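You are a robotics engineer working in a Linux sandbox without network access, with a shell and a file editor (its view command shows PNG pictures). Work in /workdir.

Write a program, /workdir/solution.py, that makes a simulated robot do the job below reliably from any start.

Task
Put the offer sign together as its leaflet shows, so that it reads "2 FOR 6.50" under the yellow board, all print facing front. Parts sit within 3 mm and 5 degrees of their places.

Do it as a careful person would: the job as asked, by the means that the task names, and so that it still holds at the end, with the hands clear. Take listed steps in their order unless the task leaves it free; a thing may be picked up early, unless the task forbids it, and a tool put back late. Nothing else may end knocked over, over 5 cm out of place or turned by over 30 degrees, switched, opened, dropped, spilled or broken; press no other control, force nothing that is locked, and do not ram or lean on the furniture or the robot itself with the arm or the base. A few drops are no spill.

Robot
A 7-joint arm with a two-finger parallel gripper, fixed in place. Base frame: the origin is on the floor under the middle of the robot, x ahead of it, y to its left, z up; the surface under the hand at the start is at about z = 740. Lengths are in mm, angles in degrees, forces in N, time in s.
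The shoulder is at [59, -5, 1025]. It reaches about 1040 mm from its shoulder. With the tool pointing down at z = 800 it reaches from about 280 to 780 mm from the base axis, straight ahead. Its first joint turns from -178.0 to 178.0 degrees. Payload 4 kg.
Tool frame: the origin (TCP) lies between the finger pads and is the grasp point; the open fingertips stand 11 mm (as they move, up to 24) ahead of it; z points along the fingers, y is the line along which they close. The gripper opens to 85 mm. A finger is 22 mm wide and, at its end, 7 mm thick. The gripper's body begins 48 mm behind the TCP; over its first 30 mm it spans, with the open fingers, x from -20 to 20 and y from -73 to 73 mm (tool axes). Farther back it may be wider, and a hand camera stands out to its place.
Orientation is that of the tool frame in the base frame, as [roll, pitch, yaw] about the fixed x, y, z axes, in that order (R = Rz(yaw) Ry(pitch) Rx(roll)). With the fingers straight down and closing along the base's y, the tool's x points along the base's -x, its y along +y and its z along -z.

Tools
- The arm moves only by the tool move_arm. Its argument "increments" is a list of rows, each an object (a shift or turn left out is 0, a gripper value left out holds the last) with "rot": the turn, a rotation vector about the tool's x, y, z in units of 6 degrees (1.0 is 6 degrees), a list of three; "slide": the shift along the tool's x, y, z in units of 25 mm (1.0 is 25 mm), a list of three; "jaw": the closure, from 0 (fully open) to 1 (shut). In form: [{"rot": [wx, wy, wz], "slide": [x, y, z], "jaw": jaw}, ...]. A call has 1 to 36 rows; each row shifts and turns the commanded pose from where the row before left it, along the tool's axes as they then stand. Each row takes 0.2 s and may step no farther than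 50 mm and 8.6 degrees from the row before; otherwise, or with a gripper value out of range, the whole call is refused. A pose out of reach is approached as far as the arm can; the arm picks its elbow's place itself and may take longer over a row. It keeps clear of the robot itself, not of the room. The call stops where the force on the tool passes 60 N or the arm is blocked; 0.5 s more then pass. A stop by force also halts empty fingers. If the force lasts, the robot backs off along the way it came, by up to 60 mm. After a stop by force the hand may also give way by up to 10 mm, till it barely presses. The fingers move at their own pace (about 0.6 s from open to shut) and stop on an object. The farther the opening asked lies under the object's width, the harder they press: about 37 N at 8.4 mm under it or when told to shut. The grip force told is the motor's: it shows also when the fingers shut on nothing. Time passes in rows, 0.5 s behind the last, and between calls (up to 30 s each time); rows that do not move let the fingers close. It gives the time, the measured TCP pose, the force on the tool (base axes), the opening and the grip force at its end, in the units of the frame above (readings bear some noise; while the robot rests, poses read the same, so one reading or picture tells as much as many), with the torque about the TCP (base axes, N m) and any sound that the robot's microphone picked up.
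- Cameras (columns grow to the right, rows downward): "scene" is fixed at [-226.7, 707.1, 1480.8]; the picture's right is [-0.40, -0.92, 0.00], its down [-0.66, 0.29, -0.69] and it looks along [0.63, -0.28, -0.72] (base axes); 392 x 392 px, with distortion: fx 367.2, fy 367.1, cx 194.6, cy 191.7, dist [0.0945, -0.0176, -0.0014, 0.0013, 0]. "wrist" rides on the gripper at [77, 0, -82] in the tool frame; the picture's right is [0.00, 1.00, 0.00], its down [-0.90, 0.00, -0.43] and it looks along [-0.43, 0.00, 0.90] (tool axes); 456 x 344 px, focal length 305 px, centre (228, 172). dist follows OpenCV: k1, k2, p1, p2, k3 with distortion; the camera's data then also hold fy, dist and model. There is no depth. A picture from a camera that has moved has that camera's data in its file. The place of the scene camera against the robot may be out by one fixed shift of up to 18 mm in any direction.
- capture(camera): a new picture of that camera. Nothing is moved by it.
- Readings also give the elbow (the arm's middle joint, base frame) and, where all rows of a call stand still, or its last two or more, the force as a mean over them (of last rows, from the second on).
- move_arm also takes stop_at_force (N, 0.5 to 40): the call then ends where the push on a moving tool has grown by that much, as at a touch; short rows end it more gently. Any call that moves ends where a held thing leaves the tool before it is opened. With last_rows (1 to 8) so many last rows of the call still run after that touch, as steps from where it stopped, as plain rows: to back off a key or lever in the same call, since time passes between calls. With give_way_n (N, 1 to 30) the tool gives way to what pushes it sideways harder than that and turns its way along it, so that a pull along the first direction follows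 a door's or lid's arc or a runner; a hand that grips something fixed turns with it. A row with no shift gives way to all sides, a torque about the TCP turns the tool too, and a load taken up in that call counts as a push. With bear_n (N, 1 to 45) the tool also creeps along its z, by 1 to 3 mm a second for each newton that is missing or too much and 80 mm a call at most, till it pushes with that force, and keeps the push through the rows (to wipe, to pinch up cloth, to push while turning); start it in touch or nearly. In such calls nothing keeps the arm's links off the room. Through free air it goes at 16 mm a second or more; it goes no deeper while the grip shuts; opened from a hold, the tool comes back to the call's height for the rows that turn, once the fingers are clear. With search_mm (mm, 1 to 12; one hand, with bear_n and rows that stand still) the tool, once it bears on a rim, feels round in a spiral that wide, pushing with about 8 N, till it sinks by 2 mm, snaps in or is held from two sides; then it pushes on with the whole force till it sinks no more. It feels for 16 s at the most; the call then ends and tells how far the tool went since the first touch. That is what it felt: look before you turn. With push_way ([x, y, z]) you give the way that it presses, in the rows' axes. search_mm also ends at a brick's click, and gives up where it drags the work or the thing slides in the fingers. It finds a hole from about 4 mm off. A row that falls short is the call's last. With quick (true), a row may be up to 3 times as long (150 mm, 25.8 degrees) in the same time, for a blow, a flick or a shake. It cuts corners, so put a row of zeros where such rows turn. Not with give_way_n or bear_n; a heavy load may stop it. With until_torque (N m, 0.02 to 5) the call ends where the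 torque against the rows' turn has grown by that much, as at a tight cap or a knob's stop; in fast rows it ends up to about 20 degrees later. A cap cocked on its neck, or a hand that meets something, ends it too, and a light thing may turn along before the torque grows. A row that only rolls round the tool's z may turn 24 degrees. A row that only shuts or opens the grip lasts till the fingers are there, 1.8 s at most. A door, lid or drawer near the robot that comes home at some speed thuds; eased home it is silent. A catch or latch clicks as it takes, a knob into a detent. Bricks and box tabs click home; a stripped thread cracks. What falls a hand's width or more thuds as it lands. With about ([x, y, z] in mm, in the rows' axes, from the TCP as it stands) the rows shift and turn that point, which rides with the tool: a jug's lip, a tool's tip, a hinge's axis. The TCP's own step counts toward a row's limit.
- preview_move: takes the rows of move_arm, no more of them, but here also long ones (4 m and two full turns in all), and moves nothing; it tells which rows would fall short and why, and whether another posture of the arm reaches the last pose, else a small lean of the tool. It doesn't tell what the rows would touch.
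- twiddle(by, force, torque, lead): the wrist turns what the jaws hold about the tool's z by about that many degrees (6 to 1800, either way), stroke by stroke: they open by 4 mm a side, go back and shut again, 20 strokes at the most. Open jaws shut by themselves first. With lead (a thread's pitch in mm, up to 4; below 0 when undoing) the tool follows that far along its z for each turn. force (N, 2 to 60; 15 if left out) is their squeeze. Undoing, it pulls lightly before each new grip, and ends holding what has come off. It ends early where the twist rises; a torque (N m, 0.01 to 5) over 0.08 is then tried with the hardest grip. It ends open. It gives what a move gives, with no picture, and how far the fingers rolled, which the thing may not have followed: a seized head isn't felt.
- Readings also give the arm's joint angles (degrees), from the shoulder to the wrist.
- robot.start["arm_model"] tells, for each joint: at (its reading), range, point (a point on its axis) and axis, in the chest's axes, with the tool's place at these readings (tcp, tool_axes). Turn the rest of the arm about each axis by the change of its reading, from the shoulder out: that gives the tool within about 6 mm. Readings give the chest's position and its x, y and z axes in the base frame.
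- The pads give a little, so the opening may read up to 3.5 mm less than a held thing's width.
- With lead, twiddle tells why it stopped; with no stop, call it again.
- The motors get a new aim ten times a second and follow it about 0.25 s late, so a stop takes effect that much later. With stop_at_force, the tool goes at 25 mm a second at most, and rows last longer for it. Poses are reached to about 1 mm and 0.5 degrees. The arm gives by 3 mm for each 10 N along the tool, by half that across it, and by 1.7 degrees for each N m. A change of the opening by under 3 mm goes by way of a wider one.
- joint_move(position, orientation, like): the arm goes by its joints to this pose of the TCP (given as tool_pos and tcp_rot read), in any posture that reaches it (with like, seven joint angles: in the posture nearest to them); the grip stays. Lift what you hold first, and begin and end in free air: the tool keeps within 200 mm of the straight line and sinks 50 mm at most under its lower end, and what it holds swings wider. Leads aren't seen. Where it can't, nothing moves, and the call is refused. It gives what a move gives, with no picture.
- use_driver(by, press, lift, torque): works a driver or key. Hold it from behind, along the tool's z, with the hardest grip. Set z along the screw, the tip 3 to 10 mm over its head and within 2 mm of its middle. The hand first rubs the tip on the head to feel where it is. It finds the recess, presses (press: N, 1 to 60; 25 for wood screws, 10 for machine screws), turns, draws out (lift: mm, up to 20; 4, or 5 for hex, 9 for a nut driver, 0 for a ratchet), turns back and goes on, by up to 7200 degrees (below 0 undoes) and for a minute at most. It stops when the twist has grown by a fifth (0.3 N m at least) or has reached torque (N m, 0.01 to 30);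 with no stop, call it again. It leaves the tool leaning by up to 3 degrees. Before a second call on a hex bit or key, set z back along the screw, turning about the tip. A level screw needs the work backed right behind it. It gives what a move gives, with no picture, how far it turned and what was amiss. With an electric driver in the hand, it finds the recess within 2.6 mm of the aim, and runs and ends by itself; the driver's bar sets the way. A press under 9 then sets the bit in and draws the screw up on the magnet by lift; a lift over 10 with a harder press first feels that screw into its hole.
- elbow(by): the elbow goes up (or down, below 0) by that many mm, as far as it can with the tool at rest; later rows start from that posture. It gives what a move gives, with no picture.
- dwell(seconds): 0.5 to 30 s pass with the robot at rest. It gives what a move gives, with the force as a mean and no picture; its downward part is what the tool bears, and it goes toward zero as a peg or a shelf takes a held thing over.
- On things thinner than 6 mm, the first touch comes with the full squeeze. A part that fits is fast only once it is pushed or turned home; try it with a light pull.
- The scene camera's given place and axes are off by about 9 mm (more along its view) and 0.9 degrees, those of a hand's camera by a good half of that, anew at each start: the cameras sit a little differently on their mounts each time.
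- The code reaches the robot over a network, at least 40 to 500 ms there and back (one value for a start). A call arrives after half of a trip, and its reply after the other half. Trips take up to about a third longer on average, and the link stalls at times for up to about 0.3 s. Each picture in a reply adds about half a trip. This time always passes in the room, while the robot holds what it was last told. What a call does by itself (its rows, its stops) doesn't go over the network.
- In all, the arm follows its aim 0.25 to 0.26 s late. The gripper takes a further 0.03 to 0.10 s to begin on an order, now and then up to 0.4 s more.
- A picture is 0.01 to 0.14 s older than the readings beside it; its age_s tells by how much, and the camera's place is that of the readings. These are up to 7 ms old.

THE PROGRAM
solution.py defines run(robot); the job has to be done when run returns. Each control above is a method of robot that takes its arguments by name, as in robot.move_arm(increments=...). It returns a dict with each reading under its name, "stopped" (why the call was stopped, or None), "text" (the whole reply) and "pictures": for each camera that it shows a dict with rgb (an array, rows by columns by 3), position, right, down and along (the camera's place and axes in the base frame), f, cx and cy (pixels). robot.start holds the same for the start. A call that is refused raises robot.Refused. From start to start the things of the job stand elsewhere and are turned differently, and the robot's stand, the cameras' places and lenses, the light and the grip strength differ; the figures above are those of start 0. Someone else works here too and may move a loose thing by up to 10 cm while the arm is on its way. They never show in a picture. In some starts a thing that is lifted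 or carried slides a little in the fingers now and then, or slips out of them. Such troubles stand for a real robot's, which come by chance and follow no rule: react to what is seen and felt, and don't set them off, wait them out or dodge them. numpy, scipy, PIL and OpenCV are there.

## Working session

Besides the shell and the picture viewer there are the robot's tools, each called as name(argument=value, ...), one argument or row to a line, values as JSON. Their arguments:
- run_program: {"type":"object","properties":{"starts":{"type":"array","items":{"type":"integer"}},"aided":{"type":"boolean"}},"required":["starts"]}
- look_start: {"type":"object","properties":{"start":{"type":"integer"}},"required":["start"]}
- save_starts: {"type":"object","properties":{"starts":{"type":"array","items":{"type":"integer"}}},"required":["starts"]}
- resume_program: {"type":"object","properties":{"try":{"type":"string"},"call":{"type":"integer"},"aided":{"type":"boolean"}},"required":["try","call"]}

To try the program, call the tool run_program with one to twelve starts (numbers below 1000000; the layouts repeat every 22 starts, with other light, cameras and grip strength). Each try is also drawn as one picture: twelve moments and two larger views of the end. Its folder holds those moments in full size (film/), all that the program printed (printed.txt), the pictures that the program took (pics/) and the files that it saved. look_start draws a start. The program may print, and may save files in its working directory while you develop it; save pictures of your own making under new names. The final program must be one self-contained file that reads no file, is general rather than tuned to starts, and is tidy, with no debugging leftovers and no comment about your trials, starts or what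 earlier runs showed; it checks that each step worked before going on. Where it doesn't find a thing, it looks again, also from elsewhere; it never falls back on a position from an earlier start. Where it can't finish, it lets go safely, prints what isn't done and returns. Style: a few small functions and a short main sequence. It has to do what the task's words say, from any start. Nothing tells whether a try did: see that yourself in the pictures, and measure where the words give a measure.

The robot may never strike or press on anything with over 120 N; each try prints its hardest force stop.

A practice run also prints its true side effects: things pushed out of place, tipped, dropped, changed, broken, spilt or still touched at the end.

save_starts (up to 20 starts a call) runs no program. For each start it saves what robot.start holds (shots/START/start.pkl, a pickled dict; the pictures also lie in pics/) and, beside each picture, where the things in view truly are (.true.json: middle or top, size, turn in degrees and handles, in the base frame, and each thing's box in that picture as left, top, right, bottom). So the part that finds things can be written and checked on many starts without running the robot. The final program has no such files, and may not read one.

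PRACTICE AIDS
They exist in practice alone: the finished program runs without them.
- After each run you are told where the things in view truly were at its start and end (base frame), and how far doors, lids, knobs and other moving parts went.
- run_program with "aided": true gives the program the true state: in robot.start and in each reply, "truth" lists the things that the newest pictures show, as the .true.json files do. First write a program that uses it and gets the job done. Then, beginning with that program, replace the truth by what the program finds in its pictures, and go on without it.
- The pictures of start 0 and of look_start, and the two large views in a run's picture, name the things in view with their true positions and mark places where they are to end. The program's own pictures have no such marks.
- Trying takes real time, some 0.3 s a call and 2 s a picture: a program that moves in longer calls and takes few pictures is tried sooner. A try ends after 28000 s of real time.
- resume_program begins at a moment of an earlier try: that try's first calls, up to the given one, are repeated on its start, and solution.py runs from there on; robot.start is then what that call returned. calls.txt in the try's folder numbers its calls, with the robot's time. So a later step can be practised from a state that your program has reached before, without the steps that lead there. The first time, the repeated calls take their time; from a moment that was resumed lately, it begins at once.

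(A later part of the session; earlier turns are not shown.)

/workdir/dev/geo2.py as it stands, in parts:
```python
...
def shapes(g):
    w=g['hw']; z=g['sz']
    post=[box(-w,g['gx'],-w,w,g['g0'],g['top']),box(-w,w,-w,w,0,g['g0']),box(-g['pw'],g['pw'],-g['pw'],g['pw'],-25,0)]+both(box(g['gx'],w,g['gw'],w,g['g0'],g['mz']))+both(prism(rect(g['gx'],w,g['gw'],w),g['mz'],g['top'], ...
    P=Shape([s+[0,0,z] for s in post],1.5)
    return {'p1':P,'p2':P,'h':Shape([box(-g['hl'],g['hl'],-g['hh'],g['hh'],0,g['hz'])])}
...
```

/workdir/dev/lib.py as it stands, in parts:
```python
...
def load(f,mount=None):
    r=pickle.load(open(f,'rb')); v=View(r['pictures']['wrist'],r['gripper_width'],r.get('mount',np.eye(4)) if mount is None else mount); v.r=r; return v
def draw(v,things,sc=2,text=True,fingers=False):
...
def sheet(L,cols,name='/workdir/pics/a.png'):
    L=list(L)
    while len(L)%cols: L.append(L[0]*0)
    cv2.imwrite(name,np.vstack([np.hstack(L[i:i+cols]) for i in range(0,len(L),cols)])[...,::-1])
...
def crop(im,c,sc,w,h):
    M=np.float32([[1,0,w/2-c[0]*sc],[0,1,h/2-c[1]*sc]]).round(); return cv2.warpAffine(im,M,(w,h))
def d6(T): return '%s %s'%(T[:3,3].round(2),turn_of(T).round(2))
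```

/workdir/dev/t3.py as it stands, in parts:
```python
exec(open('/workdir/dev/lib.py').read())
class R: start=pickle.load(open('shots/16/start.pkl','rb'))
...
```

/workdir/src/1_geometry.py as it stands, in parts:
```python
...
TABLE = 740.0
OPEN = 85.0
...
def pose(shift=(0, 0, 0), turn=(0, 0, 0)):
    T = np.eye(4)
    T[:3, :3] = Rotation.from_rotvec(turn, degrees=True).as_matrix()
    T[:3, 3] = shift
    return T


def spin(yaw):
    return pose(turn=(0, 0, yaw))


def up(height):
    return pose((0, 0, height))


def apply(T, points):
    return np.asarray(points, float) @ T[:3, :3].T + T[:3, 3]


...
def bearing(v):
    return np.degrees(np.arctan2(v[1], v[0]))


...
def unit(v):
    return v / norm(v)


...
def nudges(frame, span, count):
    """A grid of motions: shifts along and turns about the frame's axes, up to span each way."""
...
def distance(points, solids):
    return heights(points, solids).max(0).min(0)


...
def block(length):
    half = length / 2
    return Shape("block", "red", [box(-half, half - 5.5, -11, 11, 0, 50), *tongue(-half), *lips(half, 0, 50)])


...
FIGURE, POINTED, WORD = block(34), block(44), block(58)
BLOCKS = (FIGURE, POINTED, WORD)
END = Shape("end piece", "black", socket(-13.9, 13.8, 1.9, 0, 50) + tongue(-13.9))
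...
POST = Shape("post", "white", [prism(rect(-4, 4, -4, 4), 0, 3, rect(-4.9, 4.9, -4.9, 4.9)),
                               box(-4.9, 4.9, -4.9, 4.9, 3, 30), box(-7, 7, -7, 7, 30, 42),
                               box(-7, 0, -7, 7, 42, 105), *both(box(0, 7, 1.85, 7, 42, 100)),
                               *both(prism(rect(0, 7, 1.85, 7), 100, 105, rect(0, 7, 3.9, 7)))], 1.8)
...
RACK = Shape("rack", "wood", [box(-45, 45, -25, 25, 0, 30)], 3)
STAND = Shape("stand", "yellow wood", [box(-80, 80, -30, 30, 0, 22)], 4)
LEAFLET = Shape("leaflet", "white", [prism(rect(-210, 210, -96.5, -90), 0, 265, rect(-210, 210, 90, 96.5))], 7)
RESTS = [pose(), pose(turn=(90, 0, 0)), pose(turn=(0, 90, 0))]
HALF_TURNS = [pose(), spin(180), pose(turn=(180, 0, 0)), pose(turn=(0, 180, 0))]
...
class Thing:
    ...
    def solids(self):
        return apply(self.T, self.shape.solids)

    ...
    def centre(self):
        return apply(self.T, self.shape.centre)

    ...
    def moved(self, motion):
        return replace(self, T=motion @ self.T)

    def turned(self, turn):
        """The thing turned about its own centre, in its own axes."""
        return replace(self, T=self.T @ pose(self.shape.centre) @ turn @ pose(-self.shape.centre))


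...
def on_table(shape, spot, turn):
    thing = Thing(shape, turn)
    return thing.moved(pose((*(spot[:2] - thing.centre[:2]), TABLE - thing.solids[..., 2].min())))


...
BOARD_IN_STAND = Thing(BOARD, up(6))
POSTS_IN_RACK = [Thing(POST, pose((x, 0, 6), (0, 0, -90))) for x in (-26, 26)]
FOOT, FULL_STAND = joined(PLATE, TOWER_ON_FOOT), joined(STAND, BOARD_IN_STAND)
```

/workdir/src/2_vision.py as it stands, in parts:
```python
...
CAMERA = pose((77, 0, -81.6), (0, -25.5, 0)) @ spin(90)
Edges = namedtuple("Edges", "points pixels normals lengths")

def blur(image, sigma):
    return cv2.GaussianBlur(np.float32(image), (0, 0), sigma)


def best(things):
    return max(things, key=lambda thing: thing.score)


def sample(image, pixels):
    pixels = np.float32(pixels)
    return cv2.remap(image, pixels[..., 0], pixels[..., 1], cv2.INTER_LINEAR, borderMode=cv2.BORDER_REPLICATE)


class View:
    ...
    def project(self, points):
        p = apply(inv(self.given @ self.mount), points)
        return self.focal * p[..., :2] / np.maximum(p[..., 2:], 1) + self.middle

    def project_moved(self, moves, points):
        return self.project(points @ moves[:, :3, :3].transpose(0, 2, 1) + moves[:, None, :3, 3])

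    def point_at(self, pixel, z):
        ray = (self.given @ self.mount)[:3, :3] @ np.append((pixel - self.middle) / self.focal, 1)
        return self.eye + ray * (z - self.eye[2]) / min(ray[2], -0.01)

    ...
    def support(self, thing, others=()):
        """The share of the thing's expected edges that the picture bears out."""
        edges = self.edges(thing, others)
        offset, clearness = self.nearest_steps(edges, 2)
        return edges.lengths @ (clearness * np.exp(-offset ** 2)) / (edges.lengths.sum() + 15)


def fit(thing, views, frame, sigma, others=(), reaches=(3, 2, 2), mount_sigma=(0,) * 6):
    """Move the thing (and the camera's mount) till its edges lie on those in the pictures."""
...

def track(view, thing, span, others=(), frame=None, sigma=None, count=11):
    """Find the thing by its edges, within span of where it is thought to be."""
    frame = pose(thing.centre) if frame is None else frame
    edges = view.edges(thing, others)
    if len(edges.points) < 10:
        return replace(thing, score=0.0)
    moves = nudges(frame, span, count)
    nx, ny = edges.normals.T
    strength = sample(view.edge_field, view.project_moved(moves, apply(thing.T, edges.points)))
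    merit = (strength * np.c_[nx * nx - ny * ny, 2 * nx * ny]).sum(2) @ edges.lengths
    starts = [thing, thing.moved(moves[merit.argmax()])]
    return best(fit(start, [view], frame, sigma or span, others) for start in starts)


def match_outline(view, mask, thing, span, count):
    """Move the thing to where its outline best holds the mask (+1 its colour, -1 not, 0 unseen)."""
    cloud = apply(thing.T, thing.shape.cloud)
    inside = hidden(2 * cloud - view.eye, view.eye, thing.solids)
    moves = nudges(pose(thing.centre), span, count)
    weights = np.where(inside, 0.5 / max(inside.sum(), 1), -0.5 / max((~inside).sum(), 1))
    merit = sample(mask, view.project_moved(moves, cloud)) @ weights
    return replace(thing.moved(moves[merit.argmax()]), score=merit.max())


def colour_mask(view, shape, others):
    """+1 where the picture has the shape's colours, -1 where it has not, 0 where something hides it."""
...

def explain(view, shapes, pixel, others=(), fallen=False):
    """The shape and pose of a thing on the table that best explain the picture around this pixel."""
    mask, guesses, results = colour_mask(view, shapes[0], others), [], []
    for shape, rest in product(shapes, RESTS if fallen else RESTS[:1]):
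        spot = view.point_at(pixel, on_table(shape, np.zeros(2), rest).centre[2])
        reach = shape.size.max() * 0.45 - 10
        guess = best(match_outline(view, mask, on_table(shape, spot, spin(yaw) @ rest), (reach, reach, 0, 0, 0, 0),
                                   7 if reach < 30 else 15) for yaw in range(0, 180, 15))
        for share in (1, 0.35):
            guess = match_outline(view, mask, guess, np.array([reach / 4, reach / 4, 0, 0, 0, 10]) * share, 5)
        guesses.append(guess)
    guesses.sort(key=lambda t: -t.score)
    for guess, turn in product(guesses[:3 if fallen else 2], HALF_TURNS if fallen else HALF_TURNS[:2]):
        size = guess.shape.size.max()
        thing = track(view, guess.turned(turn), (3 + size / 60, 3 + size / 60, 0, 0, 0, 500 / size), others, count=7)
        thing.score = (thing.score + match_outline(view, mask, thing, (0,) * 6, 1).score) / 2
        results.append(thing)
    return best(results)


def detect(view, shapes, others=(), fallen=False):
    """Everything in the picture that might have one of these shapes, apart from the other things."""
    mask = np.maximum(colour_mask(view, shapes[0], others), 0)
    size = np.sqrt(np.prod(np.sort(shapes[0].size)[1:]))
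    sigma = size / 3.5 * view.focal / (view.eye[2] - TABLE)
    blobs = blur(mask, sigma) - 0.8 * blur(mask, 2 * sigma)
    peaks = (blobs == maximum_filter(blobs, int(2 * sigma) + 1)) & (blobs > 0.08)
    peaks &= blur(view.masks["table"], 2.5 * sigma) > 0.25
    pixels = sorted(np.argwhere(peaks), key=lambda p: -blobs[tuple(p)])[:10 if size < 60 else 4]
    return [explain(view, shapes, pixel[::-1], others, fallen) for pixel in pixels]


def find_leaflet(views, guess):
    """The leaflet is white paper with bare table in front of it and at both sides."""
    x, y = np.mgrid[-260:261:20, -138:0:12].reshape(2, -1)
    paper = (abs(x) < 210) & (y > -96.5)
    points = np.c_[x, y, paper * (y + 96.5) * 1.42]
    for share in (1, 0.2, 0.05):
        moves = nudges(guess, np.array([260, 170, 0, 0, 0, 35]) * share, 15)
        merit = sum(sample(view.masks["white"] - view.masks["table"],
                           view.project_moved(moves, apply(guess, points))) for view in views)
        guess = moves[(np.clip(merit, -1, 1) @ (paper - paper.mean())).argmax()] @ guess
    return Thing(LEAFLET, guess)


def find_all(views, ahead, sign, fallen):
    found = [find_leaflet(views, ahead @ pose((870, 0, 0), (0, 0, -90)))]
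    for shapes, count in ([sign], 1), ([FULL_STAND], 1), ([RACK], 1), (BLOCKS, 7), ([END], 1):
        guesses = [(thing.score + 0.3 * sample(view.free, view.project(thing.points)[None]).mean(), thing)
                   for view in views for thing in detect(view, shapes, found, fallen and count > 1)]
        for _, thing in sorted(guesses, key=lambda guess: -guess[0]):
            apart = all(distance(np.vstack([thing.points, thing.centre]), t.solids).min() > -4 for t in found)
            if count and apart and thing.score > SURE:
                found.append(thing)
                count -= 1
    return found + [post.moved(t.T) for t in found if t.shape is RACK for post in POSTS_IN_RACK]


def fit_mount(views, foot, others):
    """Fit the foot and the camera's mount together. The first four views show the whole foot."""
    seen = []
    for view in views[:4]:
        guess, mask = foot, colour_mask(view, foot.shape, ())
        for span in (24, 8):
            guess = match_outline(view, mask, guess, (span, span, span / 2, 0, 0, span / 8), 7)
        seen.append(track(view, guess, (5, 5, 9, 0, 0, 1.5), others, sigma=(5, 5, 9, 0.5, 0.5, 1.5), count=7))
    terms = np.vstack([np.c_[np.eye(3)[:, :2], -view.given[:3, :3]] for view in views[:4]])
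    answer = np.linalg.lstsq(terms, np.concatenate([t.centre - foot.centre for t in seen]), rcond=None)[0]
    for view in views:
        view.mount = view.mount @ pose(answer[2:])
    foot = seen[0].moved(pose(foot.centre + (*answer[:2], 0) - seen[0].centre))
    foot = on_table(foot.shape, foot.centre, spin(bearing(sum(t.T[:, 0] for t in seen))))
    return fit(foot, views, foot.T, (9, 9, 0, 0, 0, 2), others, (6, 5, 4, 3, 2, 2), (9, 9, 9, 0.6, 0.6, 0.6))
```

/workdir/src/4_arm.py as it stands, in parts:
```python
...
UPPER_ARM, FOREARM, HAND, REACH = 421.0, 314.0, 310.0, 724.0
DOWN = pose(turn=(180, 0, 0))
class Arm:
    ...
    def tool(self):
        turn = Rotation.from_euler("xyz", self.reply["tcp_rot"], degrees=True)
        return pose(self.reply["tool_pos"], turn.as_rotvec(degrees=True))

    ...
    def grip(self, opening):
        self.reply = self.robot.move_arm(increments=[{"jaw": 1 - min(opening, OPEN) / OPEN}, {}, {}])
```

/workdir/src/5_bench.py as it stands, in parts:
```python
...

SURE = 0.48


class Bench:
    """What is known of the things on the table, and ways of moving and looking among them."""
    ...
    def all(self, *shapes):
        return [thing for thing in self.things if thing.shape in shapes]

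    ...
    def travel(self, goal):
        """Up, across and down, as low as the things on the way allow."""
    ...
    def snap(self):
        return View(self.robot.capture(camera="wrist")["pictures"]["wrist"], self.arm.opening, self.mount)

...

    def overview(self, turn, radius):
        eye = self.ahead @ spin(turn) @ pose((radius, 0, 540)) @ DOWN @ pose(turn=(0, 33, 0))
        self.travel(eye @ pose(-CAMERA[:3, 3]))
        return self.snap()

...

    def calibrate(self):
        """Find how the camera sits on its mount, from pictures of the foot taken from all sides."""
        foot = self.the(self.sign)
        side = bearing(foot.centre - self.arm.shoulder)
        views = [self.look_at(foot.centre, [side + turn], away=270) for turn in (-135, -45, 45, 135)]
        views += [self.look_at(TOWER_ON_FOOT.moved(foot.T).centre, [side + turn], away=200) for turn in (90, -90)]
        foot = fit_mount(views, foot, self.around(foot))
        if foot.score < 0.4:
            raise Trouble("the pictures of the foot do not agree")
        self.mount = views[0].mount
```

View /workdir/pics/a.png

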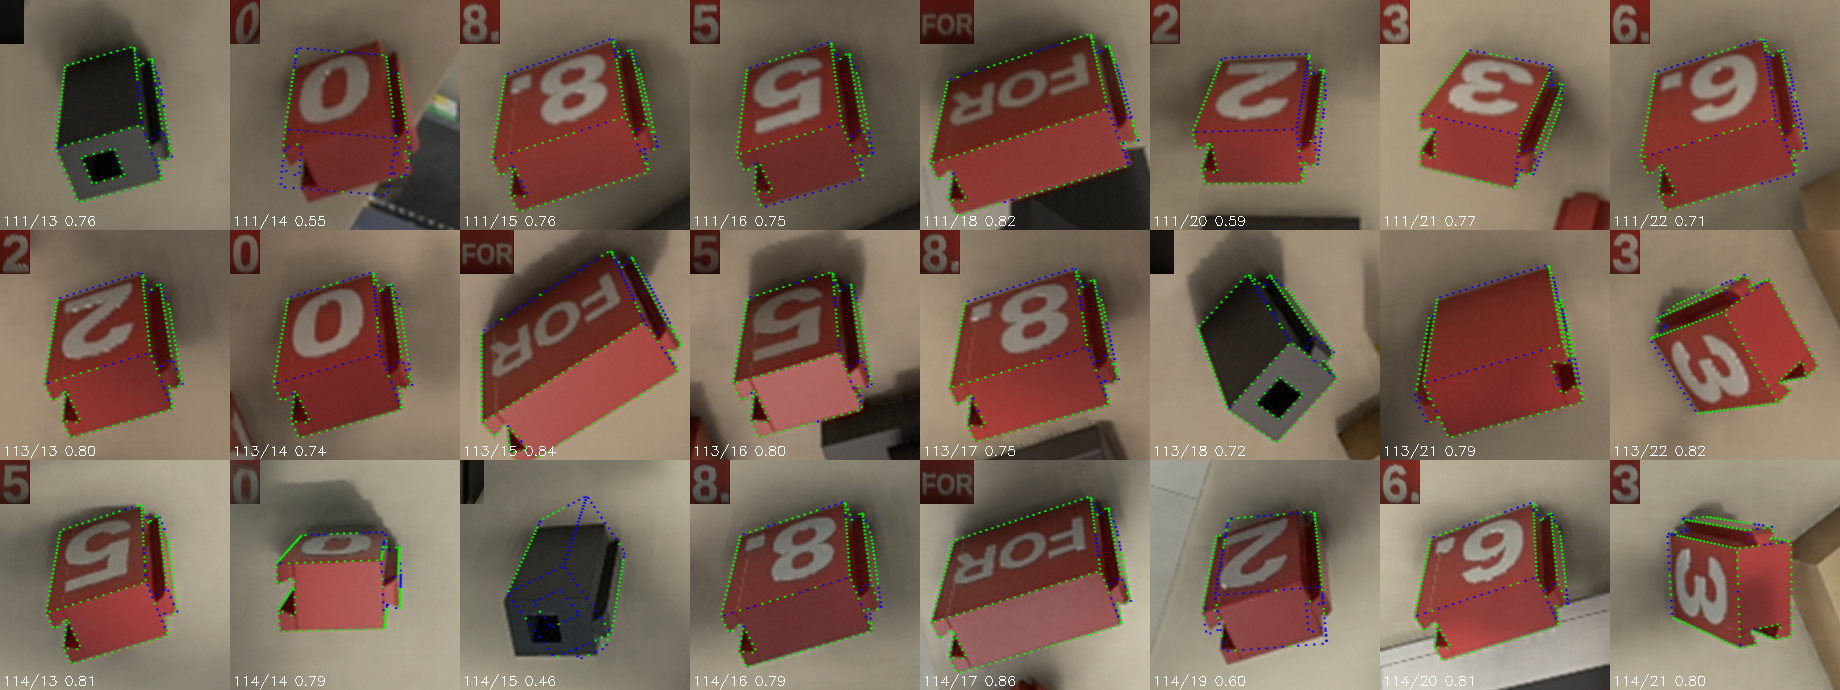

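```bash
cd /workdir; python3 - <<'EOF'
s=open('src/2_vision.py').read()
i=s.index('def track('); j=s.index('def match_outline')
s=s[:i]+'''def match_edges(view, thing, span, count, others=(), frame=None):
    """Move the thing, within span, to where its edges best meet those of the picture."""
    edges = view.edges(thing, others)
    if len(edges.points) < 10:
        return replace(thing, score=0.0)
    moves = nudges(pose(thing.centre) if frame is None else frame, span, count)
    nx, ny = edges.normals.T
    strength = sample(view.edge_field, view.project_moved(moves, apply(thing.T, edges.points)))
    merit = (strength * np.c_[nx * nx - ny * ny, 2 * nx * ny]).sum(2) @ edges.lengths / edges.lengths.sum()
    return replace(thing.moved(moves[merit.argmax()]), score=merit.max())


def track(view, thing, span, others=(), frame=None, count=11):
    """Measure the thing's pose, which lies within span of where it is thought to be."""
    frame = pose(thing.centre) if frame is None else frame
    return best(fit(start, [view], frame, span, others)
                for start in (thing, match_edges(view, thing, span, count, others, frame)))


'''+s[j:]
i=s.index('def explain('); j=s.index('def detect')
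s=s[:i]+'''def explain(view, shapes, pixel, others=(), fallen=False):
    """The shape and pose of a thing on the table that best explain the picture around this pixel."""
    mask, guesses = colour_mask(view, shapes[0], others), []
    size = shapes[0].size.max()
    reach, count = size * 0.45 - 10, 5 if size < 100 else 15
    for shape, rest, yaw in product(shapes, RESTS if fallen else RESTS[:1], range(0, 180, 15)):
        spot = view.point_at(pixel, on_table(shape, np.zeros(2), rest).centre[2])
        guess = match_outline(view, mask, on_table(shape, spot, spin(yaw) @ rest), flat(reach, 0), count)
        guesses.append(match_outline(view, mask, guess, flat(reach / 4, 6), 5))
    guesses = [match_outline(view, mask, t, flat(reach / 10, 2), 5) for t in leading(guesses, len(guesses) // 4 + 1)]
    span = flat(2.5 + size / 60, 400 / size)
    guesses = [match_edges(view, guess.turned(turn), span, 7, others)
               for guess, turn in product(guesses, HALF_TURNS if fallen else HALF_TURNS[:2])]
    things = [fit(guess, [view], pose(guess.centre), span, others) for guess in leading(guesses, 4)]
    return best(replace(t, score=(t.score + match_outline(view, mask, t, flat(0, 0), 1).score) / 2) for t in things)


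'''+s[j:]
s=s.replace('''def best(things):
    return max(things, key=lambda thing: thing.score)
''','''def leading(things, count):
    return sorted(things, key=lambda thing: -thing.score)[:count]


def best(things):
    return leading(things, 1)[0]


def flat(shift, turn):
    return shift, shift, 0, 0, 0, turn
''')
s=s.replace('''        seen.append(track(view, guess, (5, 5, 9, 0, 0, 1.5), others, sigma=(5, 5, 9, 0.5, 0.5, 1.5), count=7))''','''        seen.append(track(view, guess, (5, 5, 9, 0, 0, 1.5), others, count=7))''')
s=s.replace('''    foot = seen[0].moved(pose(foot.centre + (*answer[:2], 0) - seen[0].centre))
    foot = on_table(foot.shape, foot.centre, spin''','''    foot = on_table(foot.shape, foot.centre[:2] + answer[:2], spin''')
i=s.index('def find_all('); j=s.index('def fit_mount')
s=s[:i]+'''def find(views, shapes, count, others, fallen=False):
    """Up to count things of these shapes, each taken from the picture that shows it best."""
    found, guesses = [], [(thing.score + 0.3 * sample(view.free, view.project(thing.points)[None]).mean(), thing)
                          for view in views for thing in detect(view, shapes, others, fallen) if thing.score > SURE]
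    for _, thing in sorted(guesses, key=lambda guess: -guess[0]):
        points = np.vstack([thing.points, (thing.points + thing.centre) / 2])
        if all((distance(points, other.solids) < 0).mean() < 0.03 for other in others + found):
            found.append(thing)
    return found[:count]


'''+s[j:]
s=s.replace("np.array([260, 170, 0, 0, 0, 35])","np.array([240, 150, 0, 0, 0, 35])")
s=s.replace('Edges = named','SURE = 0.48\nEdges = named')
open('src/2_vision.py','w').write(s)

s=open('src/5_bench.py').read()
s=s.replace("SURE = 0.48\n\n\n","")
i=s.index('    def overview('); j=s.index('    def calibrate')
s=s[:i]+'''    def overview(self, turn, lean):
        self.travel(self.ahead @ spin(turn) @ pose((420, 0, 700)) @ DOWN @ pose(turn=(0, lean, 0)) @ up(HAND))
        return self.snap()

    def survey(self, wide=False):
        """Look over the table and note where everything is."""
        self.arm.grip(OPEN)
        stations = product(range(-50, 51, 25), (8, 34)) if wide else product(range(-36, 37, 18), [27])
        views, things = [self.overview(*station) for station in stations], []
        things += find(views, [self.sign], 1, things)
        things += find(views, [FULL_STAND], 1, things)
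        if things:
            behind = pose((*things[-1].centre[:2], TABLE), (0, 0, bearing(things[-1].centre - self.arm.shoulder)))
            things.append(find_leaflet(views, behind @ pose((200, 0, 0), (0, 0, -90))))
        things += find(views, [RACK], 1, things)
        things += [post.moved(t.T) for t in things if t.shape is RACK for post in POSTS_IN_RACK]
        things += find(views, BLOCKS, 7, things, wide)
        things += find(views, [END], 1, things, wide)
        self.views, self.things = views, things

'''+s[j:]
open('src/5_bench.py','w').write(s)
EOF
cat > src/3_print.py <<'EOF'

def ink(view, block):
    """How white the block's front face is, seen square on at two pixels to the millimetre."""
    half = block.shape.solids[..., 0].max() - 2
    x, z = np.meshgrid(np.arange(-half, half, 0.5), np.arange(47, 3, -0.5))
    red, green, _ = sample(view.image, view.project(apply(block.T, np.dstack([x, 0 * x - 11, z])))).transpose(2, 0, 1)
    return (green - np.percentile(green, 30)) / np.median(red)


def glyph(image):
    """The marked part of the image at a standard size, as a unit vector."""
    x, y, width, height = cv2.boundingRect(np.uint8(image > 0.5 * np.percentile(image, 98)))
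    small = blur(cv2.resize(image[y:y + height, x:x + width], (24, 32), interpolation=cv2.INTER_AREA), 1)
    return unit((small - small.mean()).ravel())


def likeness(face, text):
    drawn = cv2.putText(np.zeros((160, 300), np.float32), text, (15, 125), cv2.FONT_HERSHEY_SIMPLEX, 4, 1, 18)
    return glyph(face) @ glyph(drawn)

EOF
cat > dev/t4.py <<'EOF'
exec(open('/workdir/dev/lib.py').read())
L=[];F=[]
for R in ('111','113','114'):
  for k in range(13,23):
    v=load('runs/011_start%s/v%03d.pkl'%(R,k)); T=things(v)
    t=min([t for t in T if t.shape not in (POST,LEAFLET,FOOT)],key=lambda t:abs(v.project(t.centre)[0]-228)+abs(norm(t.centre+(0,0,50*(t.shape is RACK))-v.eye)-(300 if t.shape is FULL_STAND else 220)))
    if t.shape in (RACK,FULL_STAND): continue
    t0=time.time()
    r=explain(v,BLOCKS if t.shape in BLOCKS else [END],v.project(t.centre),[o for o in T if o is not t and o.shape is not LEAFLET])
    s='%s/%d %.2f %.1fs L%d'%(R,k,r.score,time.time()-t0,r.shape.size[0]-5)
    if r.shape in BLOCKS and (v.eye-r.centre)@r.T[:3,1]<-15:
        f=ink(v,r); F.append(f); s+=' ink %.2f '%np.percentile(f,90)+' '.join('%s:%.2f'%(c,likeness(f[:,:56],c)) for c in ('2503' if r.shape is FIGURE else '68' if r.shape is POINTED else ''))
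    print(s)
sheet([np.uint8(np.clip(np.hstack(F)*200+30,0,255))[...,None].repeat(3,2)],1)
EOF
python3 dev/t4.py
```

```text
111/13 0.76 0.1s L27
111/14 0.73 0.3s L34 ink 0.78 2:0.13 5:0.43 0:0.92 3:0.25
111/15 0.76 0.4s L44 ink 0.82 6:0.66 8:0.82
111/16 0.75 0.3s L34 ink 0.84 2:0.01 5:0.64 0:0.31 3:0.37
111/18 0.82 0.3s L58 ink 0.67 
111/20 0.59 0.3s L34 ink 0.80 2:0.85 5:-0.01 0:0.17 3:0.13
111/21 0.77 0.3s L34 ink 0.78 2:0.53 5:0.38 0:0.38 3:0.58
111/22 0.71 0.3s L44 ink 0.79 6:0.89 8:0.76
113/13 0.80 0.3s L34 ink 0.80 2:0.90 5:0.03 0:0.19 3:0.22
113/14 0.74 0.3s L34 ink 0.80 2:0.14 5:0.46 0:0.92 3:0.25
113/15 0.84 0.3s L58 ink 0.67 
113/16 0.80 0.3s L34 ink 0.69 2:-0.07 5:0.46 0:0.23 3:0.19
113/17 0.76 0.3s L44 ink 0.72 6:0.61 8:0.82
113/18 0.72 0.1s L27
113/21 0.79 0.3s L44
113/22 0.82 0.3s L34 ink 0.82 2:0.54 5:0.42 0:0.39 3:0.60
114/13 0.81 0.3s L34 ink 0.81 2:-0.06 5:0.64 0:0.28 3:0.30
114/14 0.79 0.3s L34 ink 0.56 2:0.01 5:0.33 0:0.73 3:0.11
114/15 0.66 0.1s L27
114/16 0.79 0.3s L44 ink 0.82 6:0.60 8:0.81
114/17 0.86 0.3s L58 ink 0.71 
114/19 0.85 0.3s L34 ink 0.85 2:0.81 5:-0.02 0:0.13 3:0.17
114/20 0.82 0.3s L44 ink 0.78 6:0.90 8:0.76
114/21 0.80 0.4s L34 ink 0.84 2:0.52 5:0.40 0:0.39 3:0.57
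```

View /workdir/pics/a.png

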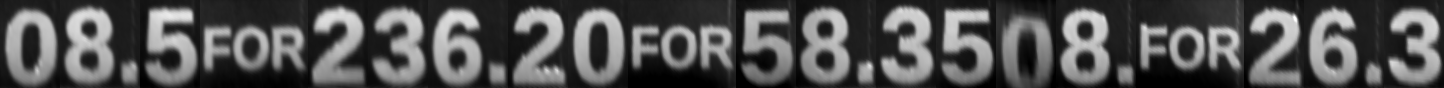

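```bash
cd /workdir; cat >> dev/t4.py <<'EOF'
lab='0 8. 5 FOR 2 3 6. 2 0 FOR 5 8. 3 5 0 8. FOR 2 6. 3'.split()
sm=[cv2.resize(f[2:-2,:60]/np.percentile(f,90),(10,14),interpolation=cv2.INTER_AREA) for f in F]
G={c:np.mean([s for s,l in zip(sm,lab) if l==c],0) for c in ('2','5','0','3','6.','8.','FOR')}
Q={c:np.clip(np.round(g*2),0,2).astype(int) for c,g in G.items()}
art='\n'.join(' '.join(''.join('.+#'[x] for x in Q[c][r]) for c in Q) for r in range(14))
open('/tmp/art.txt','w').write(art); print('ART\n'+art)
for s,l in zip(sm,lab): print('C',l,np.array([np.corrcoef(s.ravel(),q.ravel())[0,1] for q in Q.values()]))
v=load('runs/011_start111/v020.pkl'); t=min(things(v),key=lambda t:norm(t.centre[:2]-(456,389)))
r=track(v,t,(4,4,4,0,0,4),count=7); print('C',r.score,d6(r.T),v.r['pictures']['wrist'].get('age_s'),v.tool[:3,3],v.r['tool_pos'])
EOF
python3 dev/t4.py | sed -n '/ART/,$p'
cat > dev/t5.py <<'EOF'
exec(open('/workdir/dev/lib.py').read())
L=[]
for R,k in (('111',19),('113',20),('114',22),('111',17),('113',19),('114',18)):
    v=load('runs/011_start%s/v%03d.pkl'%(R,k)); T=things(v)
    t=min([t for t in T if t.shape in (RACK,FULL_STAND)],key=lambda t:abs(v.project(t.centre)[0]-228))
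    if t.shape is RACK:
        r=track(v,t,flat(5,3),[p for p in T if p.shape is POST]); P=[]
        for p in POSTS_IN_RACK:
            p=p.moved(r.T); c=[track(v,p.turned(spin(a)),(0,0,0,2.5,2.5,4),[r],frame=p.T@up(12)) for a in (0,90,180,270)]
            print(R,r.score,np.array([x.score for x in c]),d6(inv(p.T)@best(c).T)); P.append(best(c))
        L+=[crop(draw(v,x,2,text=False),v.project(r.centre+(0,0,60)),2,310,310) for x in ([],[r]+P)]
    else:
        r=track(v,Thing(STAND,t.T),flat(5,2),[BOARD_IN_STAND.moved(t.T)]); b=track(v,BOARD_IN_STAND.moved(r.T),(4,2,0,2,0,1),[r],frame=r.T@up(6),count=7)
        print(R,r.score,b.score,d6(r.T),d6(inv(r.T)@b.T))
        L2=globals().setdefault('L2',[]); L2.append(crop(draw(v,[r,b],2,text=False),v.project(b.centre),2,620,380))
cv2.imwrite('pics/a.png',np.vstack([np.hstack(L),np.hstack(L2)])[...,::-1])
EOF
python3 dev/t5.py
```

```text
ART
.......... .......... .......... .......... .......... .......... ..........
..++##++.. .++++++++. ...++++... ..++###+.. ...+##+... ..++##++.. ..........
.+######+. .+#######. ..+####+.. .+######+. ..+#####.. .+######.. ..........
.+##++###. .+##+++++. .+###+##+. .+##++###. .+###+##+. .###++##+. ..........
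.+#+..+##. .+##...... .+##+.+##. .+#+..+##. .+##..+++. .##+..##+. .####.+###
......+##. .+##++++.. .###..+##. ......+##. .##++++... .+##..##+. +#++++##+#
.....+##+. .+######+. .##+..+##+ ....####+. .######+.. ..######.. +#+..+#+..
....+###+. .+##++###. .##+...##+ ....####+. .#######+. ..######.. +##+++#...
...+##++.. ..++..+##+ .##+...##+ ....++###. .##+..+#+. .+#+++##+. +#++++#..+
..+##+.... .......##+ .+#+..+##. .++...+##+ .##+..+##. .##+..+##. .#....#+++
.+##+..... .+++...##+ .+#+..+#+. .##+..+##+ .+#+..+#+. .##+..+#+. .+....++++
.++++++++. .++++.+++. .++++++++. .+##++###. .+##++##+. .+##+++#+. ..........
.+++++++++ ..+++++++. ..++++++.. ..++###++. ..+####+.. ..++++++.. ..........
.++++++++. ....+++... ...++++... ...+++++.. ...++++... ...++++... ..........
C 0 [0.42 0.6  0.95 0.59 0.73 0.67 0.23]
C 8. [0.53 0.71 0.69 0.73 0.85 0.95 0.24]
C 5 [0.41 0.94 0.58 0.65 0.75 0.72 0.07]
C FOR [-0.1   0.17  0.3   0.04  0.25  0.28  0.92]
C 2 [ 0.95  0.34  0.37  0.7   0.42  0.59 -0.05]
C 3 [0.72 0.6  0.53 0.96 0.61 0.73 0.06]
C 6. [0.41 0.73 0.73 0.63 0.96 0.84 0.23]
C 2 [ 0.94  0.32  0.37  0.71  0.39  0.53 -0.09]
C 0 [0.45 0.63 0.94 0.6  0.74 0.7  0.21]
C FOR [-0.09  0.19  0.28  0.06  0.25  0.28  0.93]
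C 5 [0.36 0.94 0.6  0.62 0.75 0.69 0.11]
C 8. [0.54 0.7  0.68 0.78 0.84 0.95 0.25]
C 3 [0.7  0.6  0.5  0.96 0.63 0.75 0.03]
C 5 [0.33 0.95 0.58 0.59 0.76 0.69 0.1 ]
C 0 [0.24 0.51 0.86 0.35 0.57 0.55 0.35]
C 8. [0.54 0.7  0.71 0.74 0.84 0.95 0.27]
C FOR [-0.09  0.19  0.29  0.07  0.24  0.28  0.92]
C 2 [ 0.94  0.36  0.4   0.67  0.37  0.52 -0.01]
C 6. [0.4  0.72 0.72 0.64 0.96 0.82 0.22]
C 3 [0.7  0.59 0.52 0.96 0.62 0.75 0.08]
C 0.564094637591498 [456.66 392.28 737.87] [ 0.    0.   60.35] 0.109 [471.44 354.84 882.2 ] [471.0, 354.9, 881.8]
111 0.656794183133167 [0.69 0.57 0.57 0.59] [ 0.09 -0.02  0.  ] [-0.09 -0.41 -1.98]
111 0.656794183133167 [0.66 0.5  0.51 0.41] [ 0.07 -0.05  0.  ] [-0.23 -0.34 -0.35]
113 0.6506594535962632 [0.68 0.57 0.59 0.63] [0.07 0.02 0.  ] [ 0.12 -0.35 -1.67]
113 0.6506594535962632 [0.7  0.52 0.55 0.42] [ 0.07 -0.03  0.  ] [-0.14 -0.34 -0.33]
114 0.6641121179100736 [0.76 0.59 0.61 0.66] [ 0.01 -0.04  0.  ] [-0.18 -0.03 -1.63]
114 0.6641121179100736 [0.81 0.68 0.69 0.57] [-0.02 -0.06  0.  ] [-0.27  0.11  0.03]
111 0.5669299673987057 0.8810222950326472 [373.52 628.19 740.  ] [  0.     0.   139.14] [-0.24  1.1   6.  ] [ 2.11  0.   -0.14]
113 0.8324686570103628 0.8625224492940773 [491.35 529.97 740.  ] [  0.     0.   -65.75] [-0.27  0.8   5.99] [-1.11  0.   -0.05]
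114 0.8551571219441392 0.9275303266345354 [402.85 599.67 740.  ] [  0.    0.  -53.7] [-0.08  1.11  6.  ] [-0.83 -0.   -0.17]
```

View /workdir/pics/a.png

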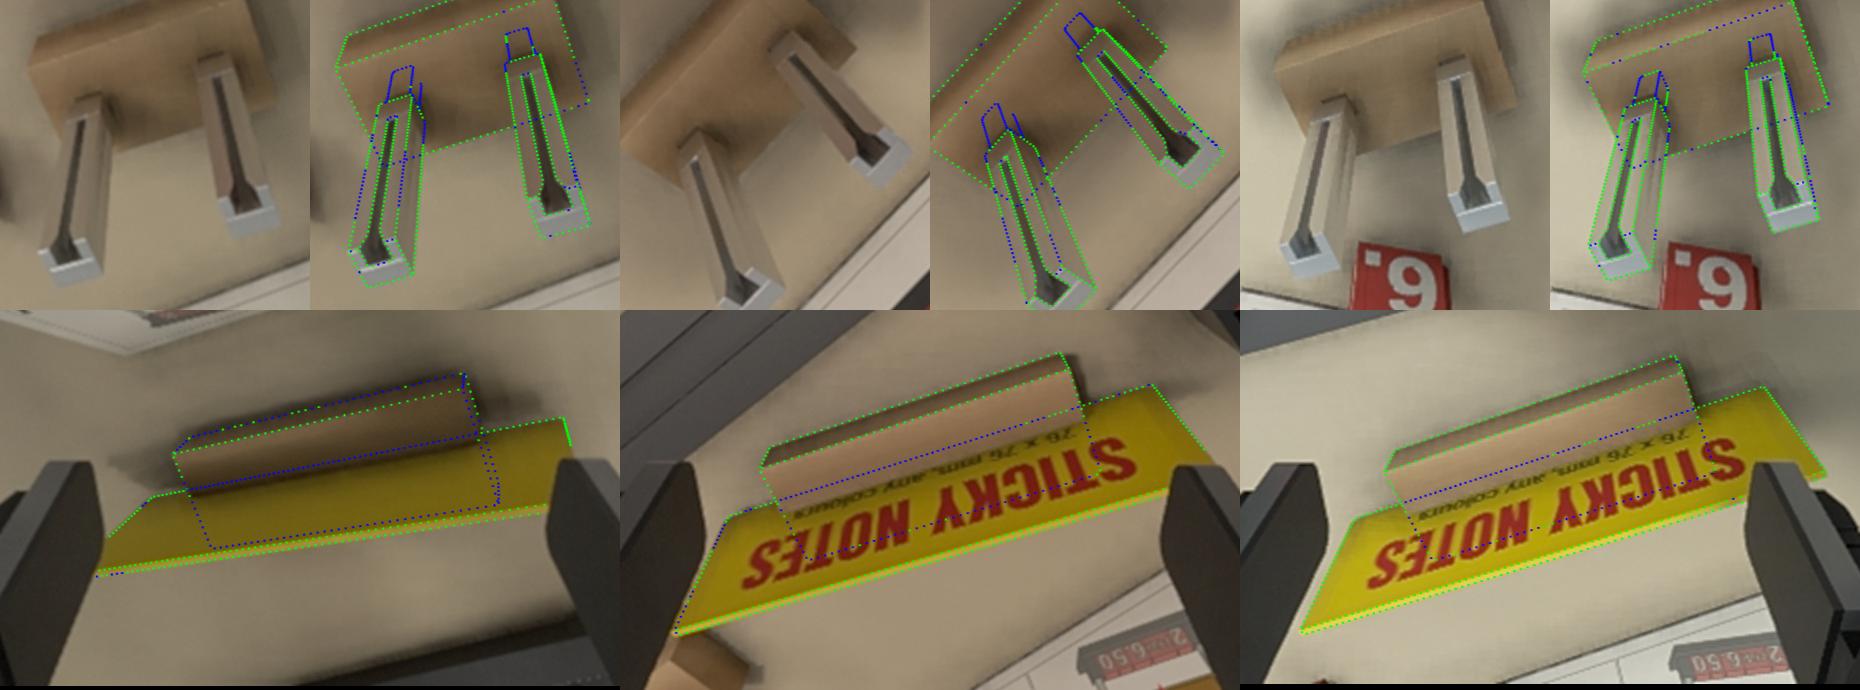

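```bash
cd /workdir; cat > dev/t6.py <<'EOF'
exec(open('/workdir/dev/lib.py').read())
for R in ('111','113','114'):
    V=[load('runs/011_start%s/v%03d.pkl'%(R,k)) for k in range(4,10)]; T=things(V[0]); f=[t for t in T if t.shape is FOOT][0]; O=[t for t in T if t is not f]
    f=fit_mount(V,f,O); print(R,d6(V[0].mount),V[0].focal,V[0].middle)
    for v in V:
        r=fit(f,[v],f.T,(3,3,3,0,0,1),O); print('   ',d6(inv(f.T)@r.T),'%.2f %.2f'%(v.support(f,O),r.score))
    Z=[]
    for k in range(13,23):
        v=load('runs/011_start%s/v%03d.pkl'%(R,k)); T=things(v)
        t=min([t for t in T if t.shape not in (POST,LEAFLET,FOOT)],key=lambda t:abs(v.project(t.centre)[0]-228)+abs(norm(t.centre+(0,0,50*(t.shape is RACK))-v.eye)-(300 if t.shape is FULL_STAND else 220)))
        if t.shape in (RACK,FULL_STAND): continue
        r=explain(v,BLOCKS if t.shape in BLOCKS else [END],v.project(t.centre)); r2=fit(r,[v],pose(r.centre),(5,5,5,3,3,3)); Z.append('%.1f(%.2f>%.2f)'%(r2.centre[2]-765,v.support(r),r2.score))
    print('  dz',*Z)
EOF
python3 dev/t6.py
```

```text
111 [-3.27  0.63  0.44] [ 0.18 -0.36  0.47] 305.1 [227.5 171.5]
    [-0.02  0.06  0.12] [ 0.    0.   -0.04] 0.63 0.64
    [ 0.18 -0.09 -0.18] [ 0.    0.   -0.02] 0.61 0.61
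    [ 0.03 -0.01  0.12] [ 0.    0.   -0.07] 0.61 0.61
    [-0.17  0.03 -0.2 ] [ 0.    0.   -0.01] 0.58 0.58
    [ 0.51  0.16 -0.73] [0.   0.   0.09] 0.60 0.62
    [-0.05  0.03 -0.16] [0.   0.   0.03] 0.73 0.73
  dz -1.3(0.73>0.75) -0.5(0.60>0.60) -1.0(0.63>0.68) -2.1(0.61>0.66) -0.2(0.72>0.75) -1.5(0.53>0.57) -1.7(0.64>0.69) -2.2(0.53>0.60)
113 [-0.72  1.29  3.92] [ 0.   -0.53 -0.35] 305.1 [227.5 171.5]
    [-0.18 -0.03  0.1 ] [ 0.    0.   -0.06] 0.63 0.64
    [ 0.12 -0.04 -0.26] [ 0.    0.   -0.01] 0.62 0.62
    [-0.06 -0.04  0.04] [ 0.    0.   -0.06] 0.63 0.63
    [ 0.   -0.05  0.14] [0.   0.   0.04] 0.62 0.62
    [0.28 0.02 0.08] [0.   0.   0.03] 0.73 0.75
    [-0.08  0.08 -0.13] [0.   0.   0.07] 0.82 0.82
  dz -0.7(0.69>0.73) -1.1(0.60>0.62) -0.6(0.73>0.78) -0.7(0.74>0.75) -0.7(0.65>0.71) -1.2(0.76>0.80) 0.2(0.65>0.69) -1.0(0.76>0.80)
114 [ 5.55  0.12 -6.99] [ 0.83 -0.31  0.11] 305.1 [227.5 171.5]
    [-0.23  0.03  0.16] [ 0.    0.   -0.03] 0.83 0.84
    [-0.11 -0.16  0.01] [0.   0.   0.09] 0.67 0.69
    [-0.46  0.33  0.78] [0.   0.   0.09] 0.76 0.81
    [-0.09  0.02 -0.23] [ 0.    0.   -0.08] 0.66 0.66
    [-0.09 -0.32  0.55] [ 0.    0.   -0.07] 0.69 0.71
    [-0.59 -0.37 -1.43] [ 0.    0.   -0.01] 0.71 0.73
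  dz -1.3(0.74>0.77) -1.5(0.72>0.77) -1.6(0.67>0.69) -1.3(0.67>0.70) -0.6(0.78>0.78) -0.9(0.79>0.81) -1.2(0.69>0.72) -1.2(0.74>0.78)
```

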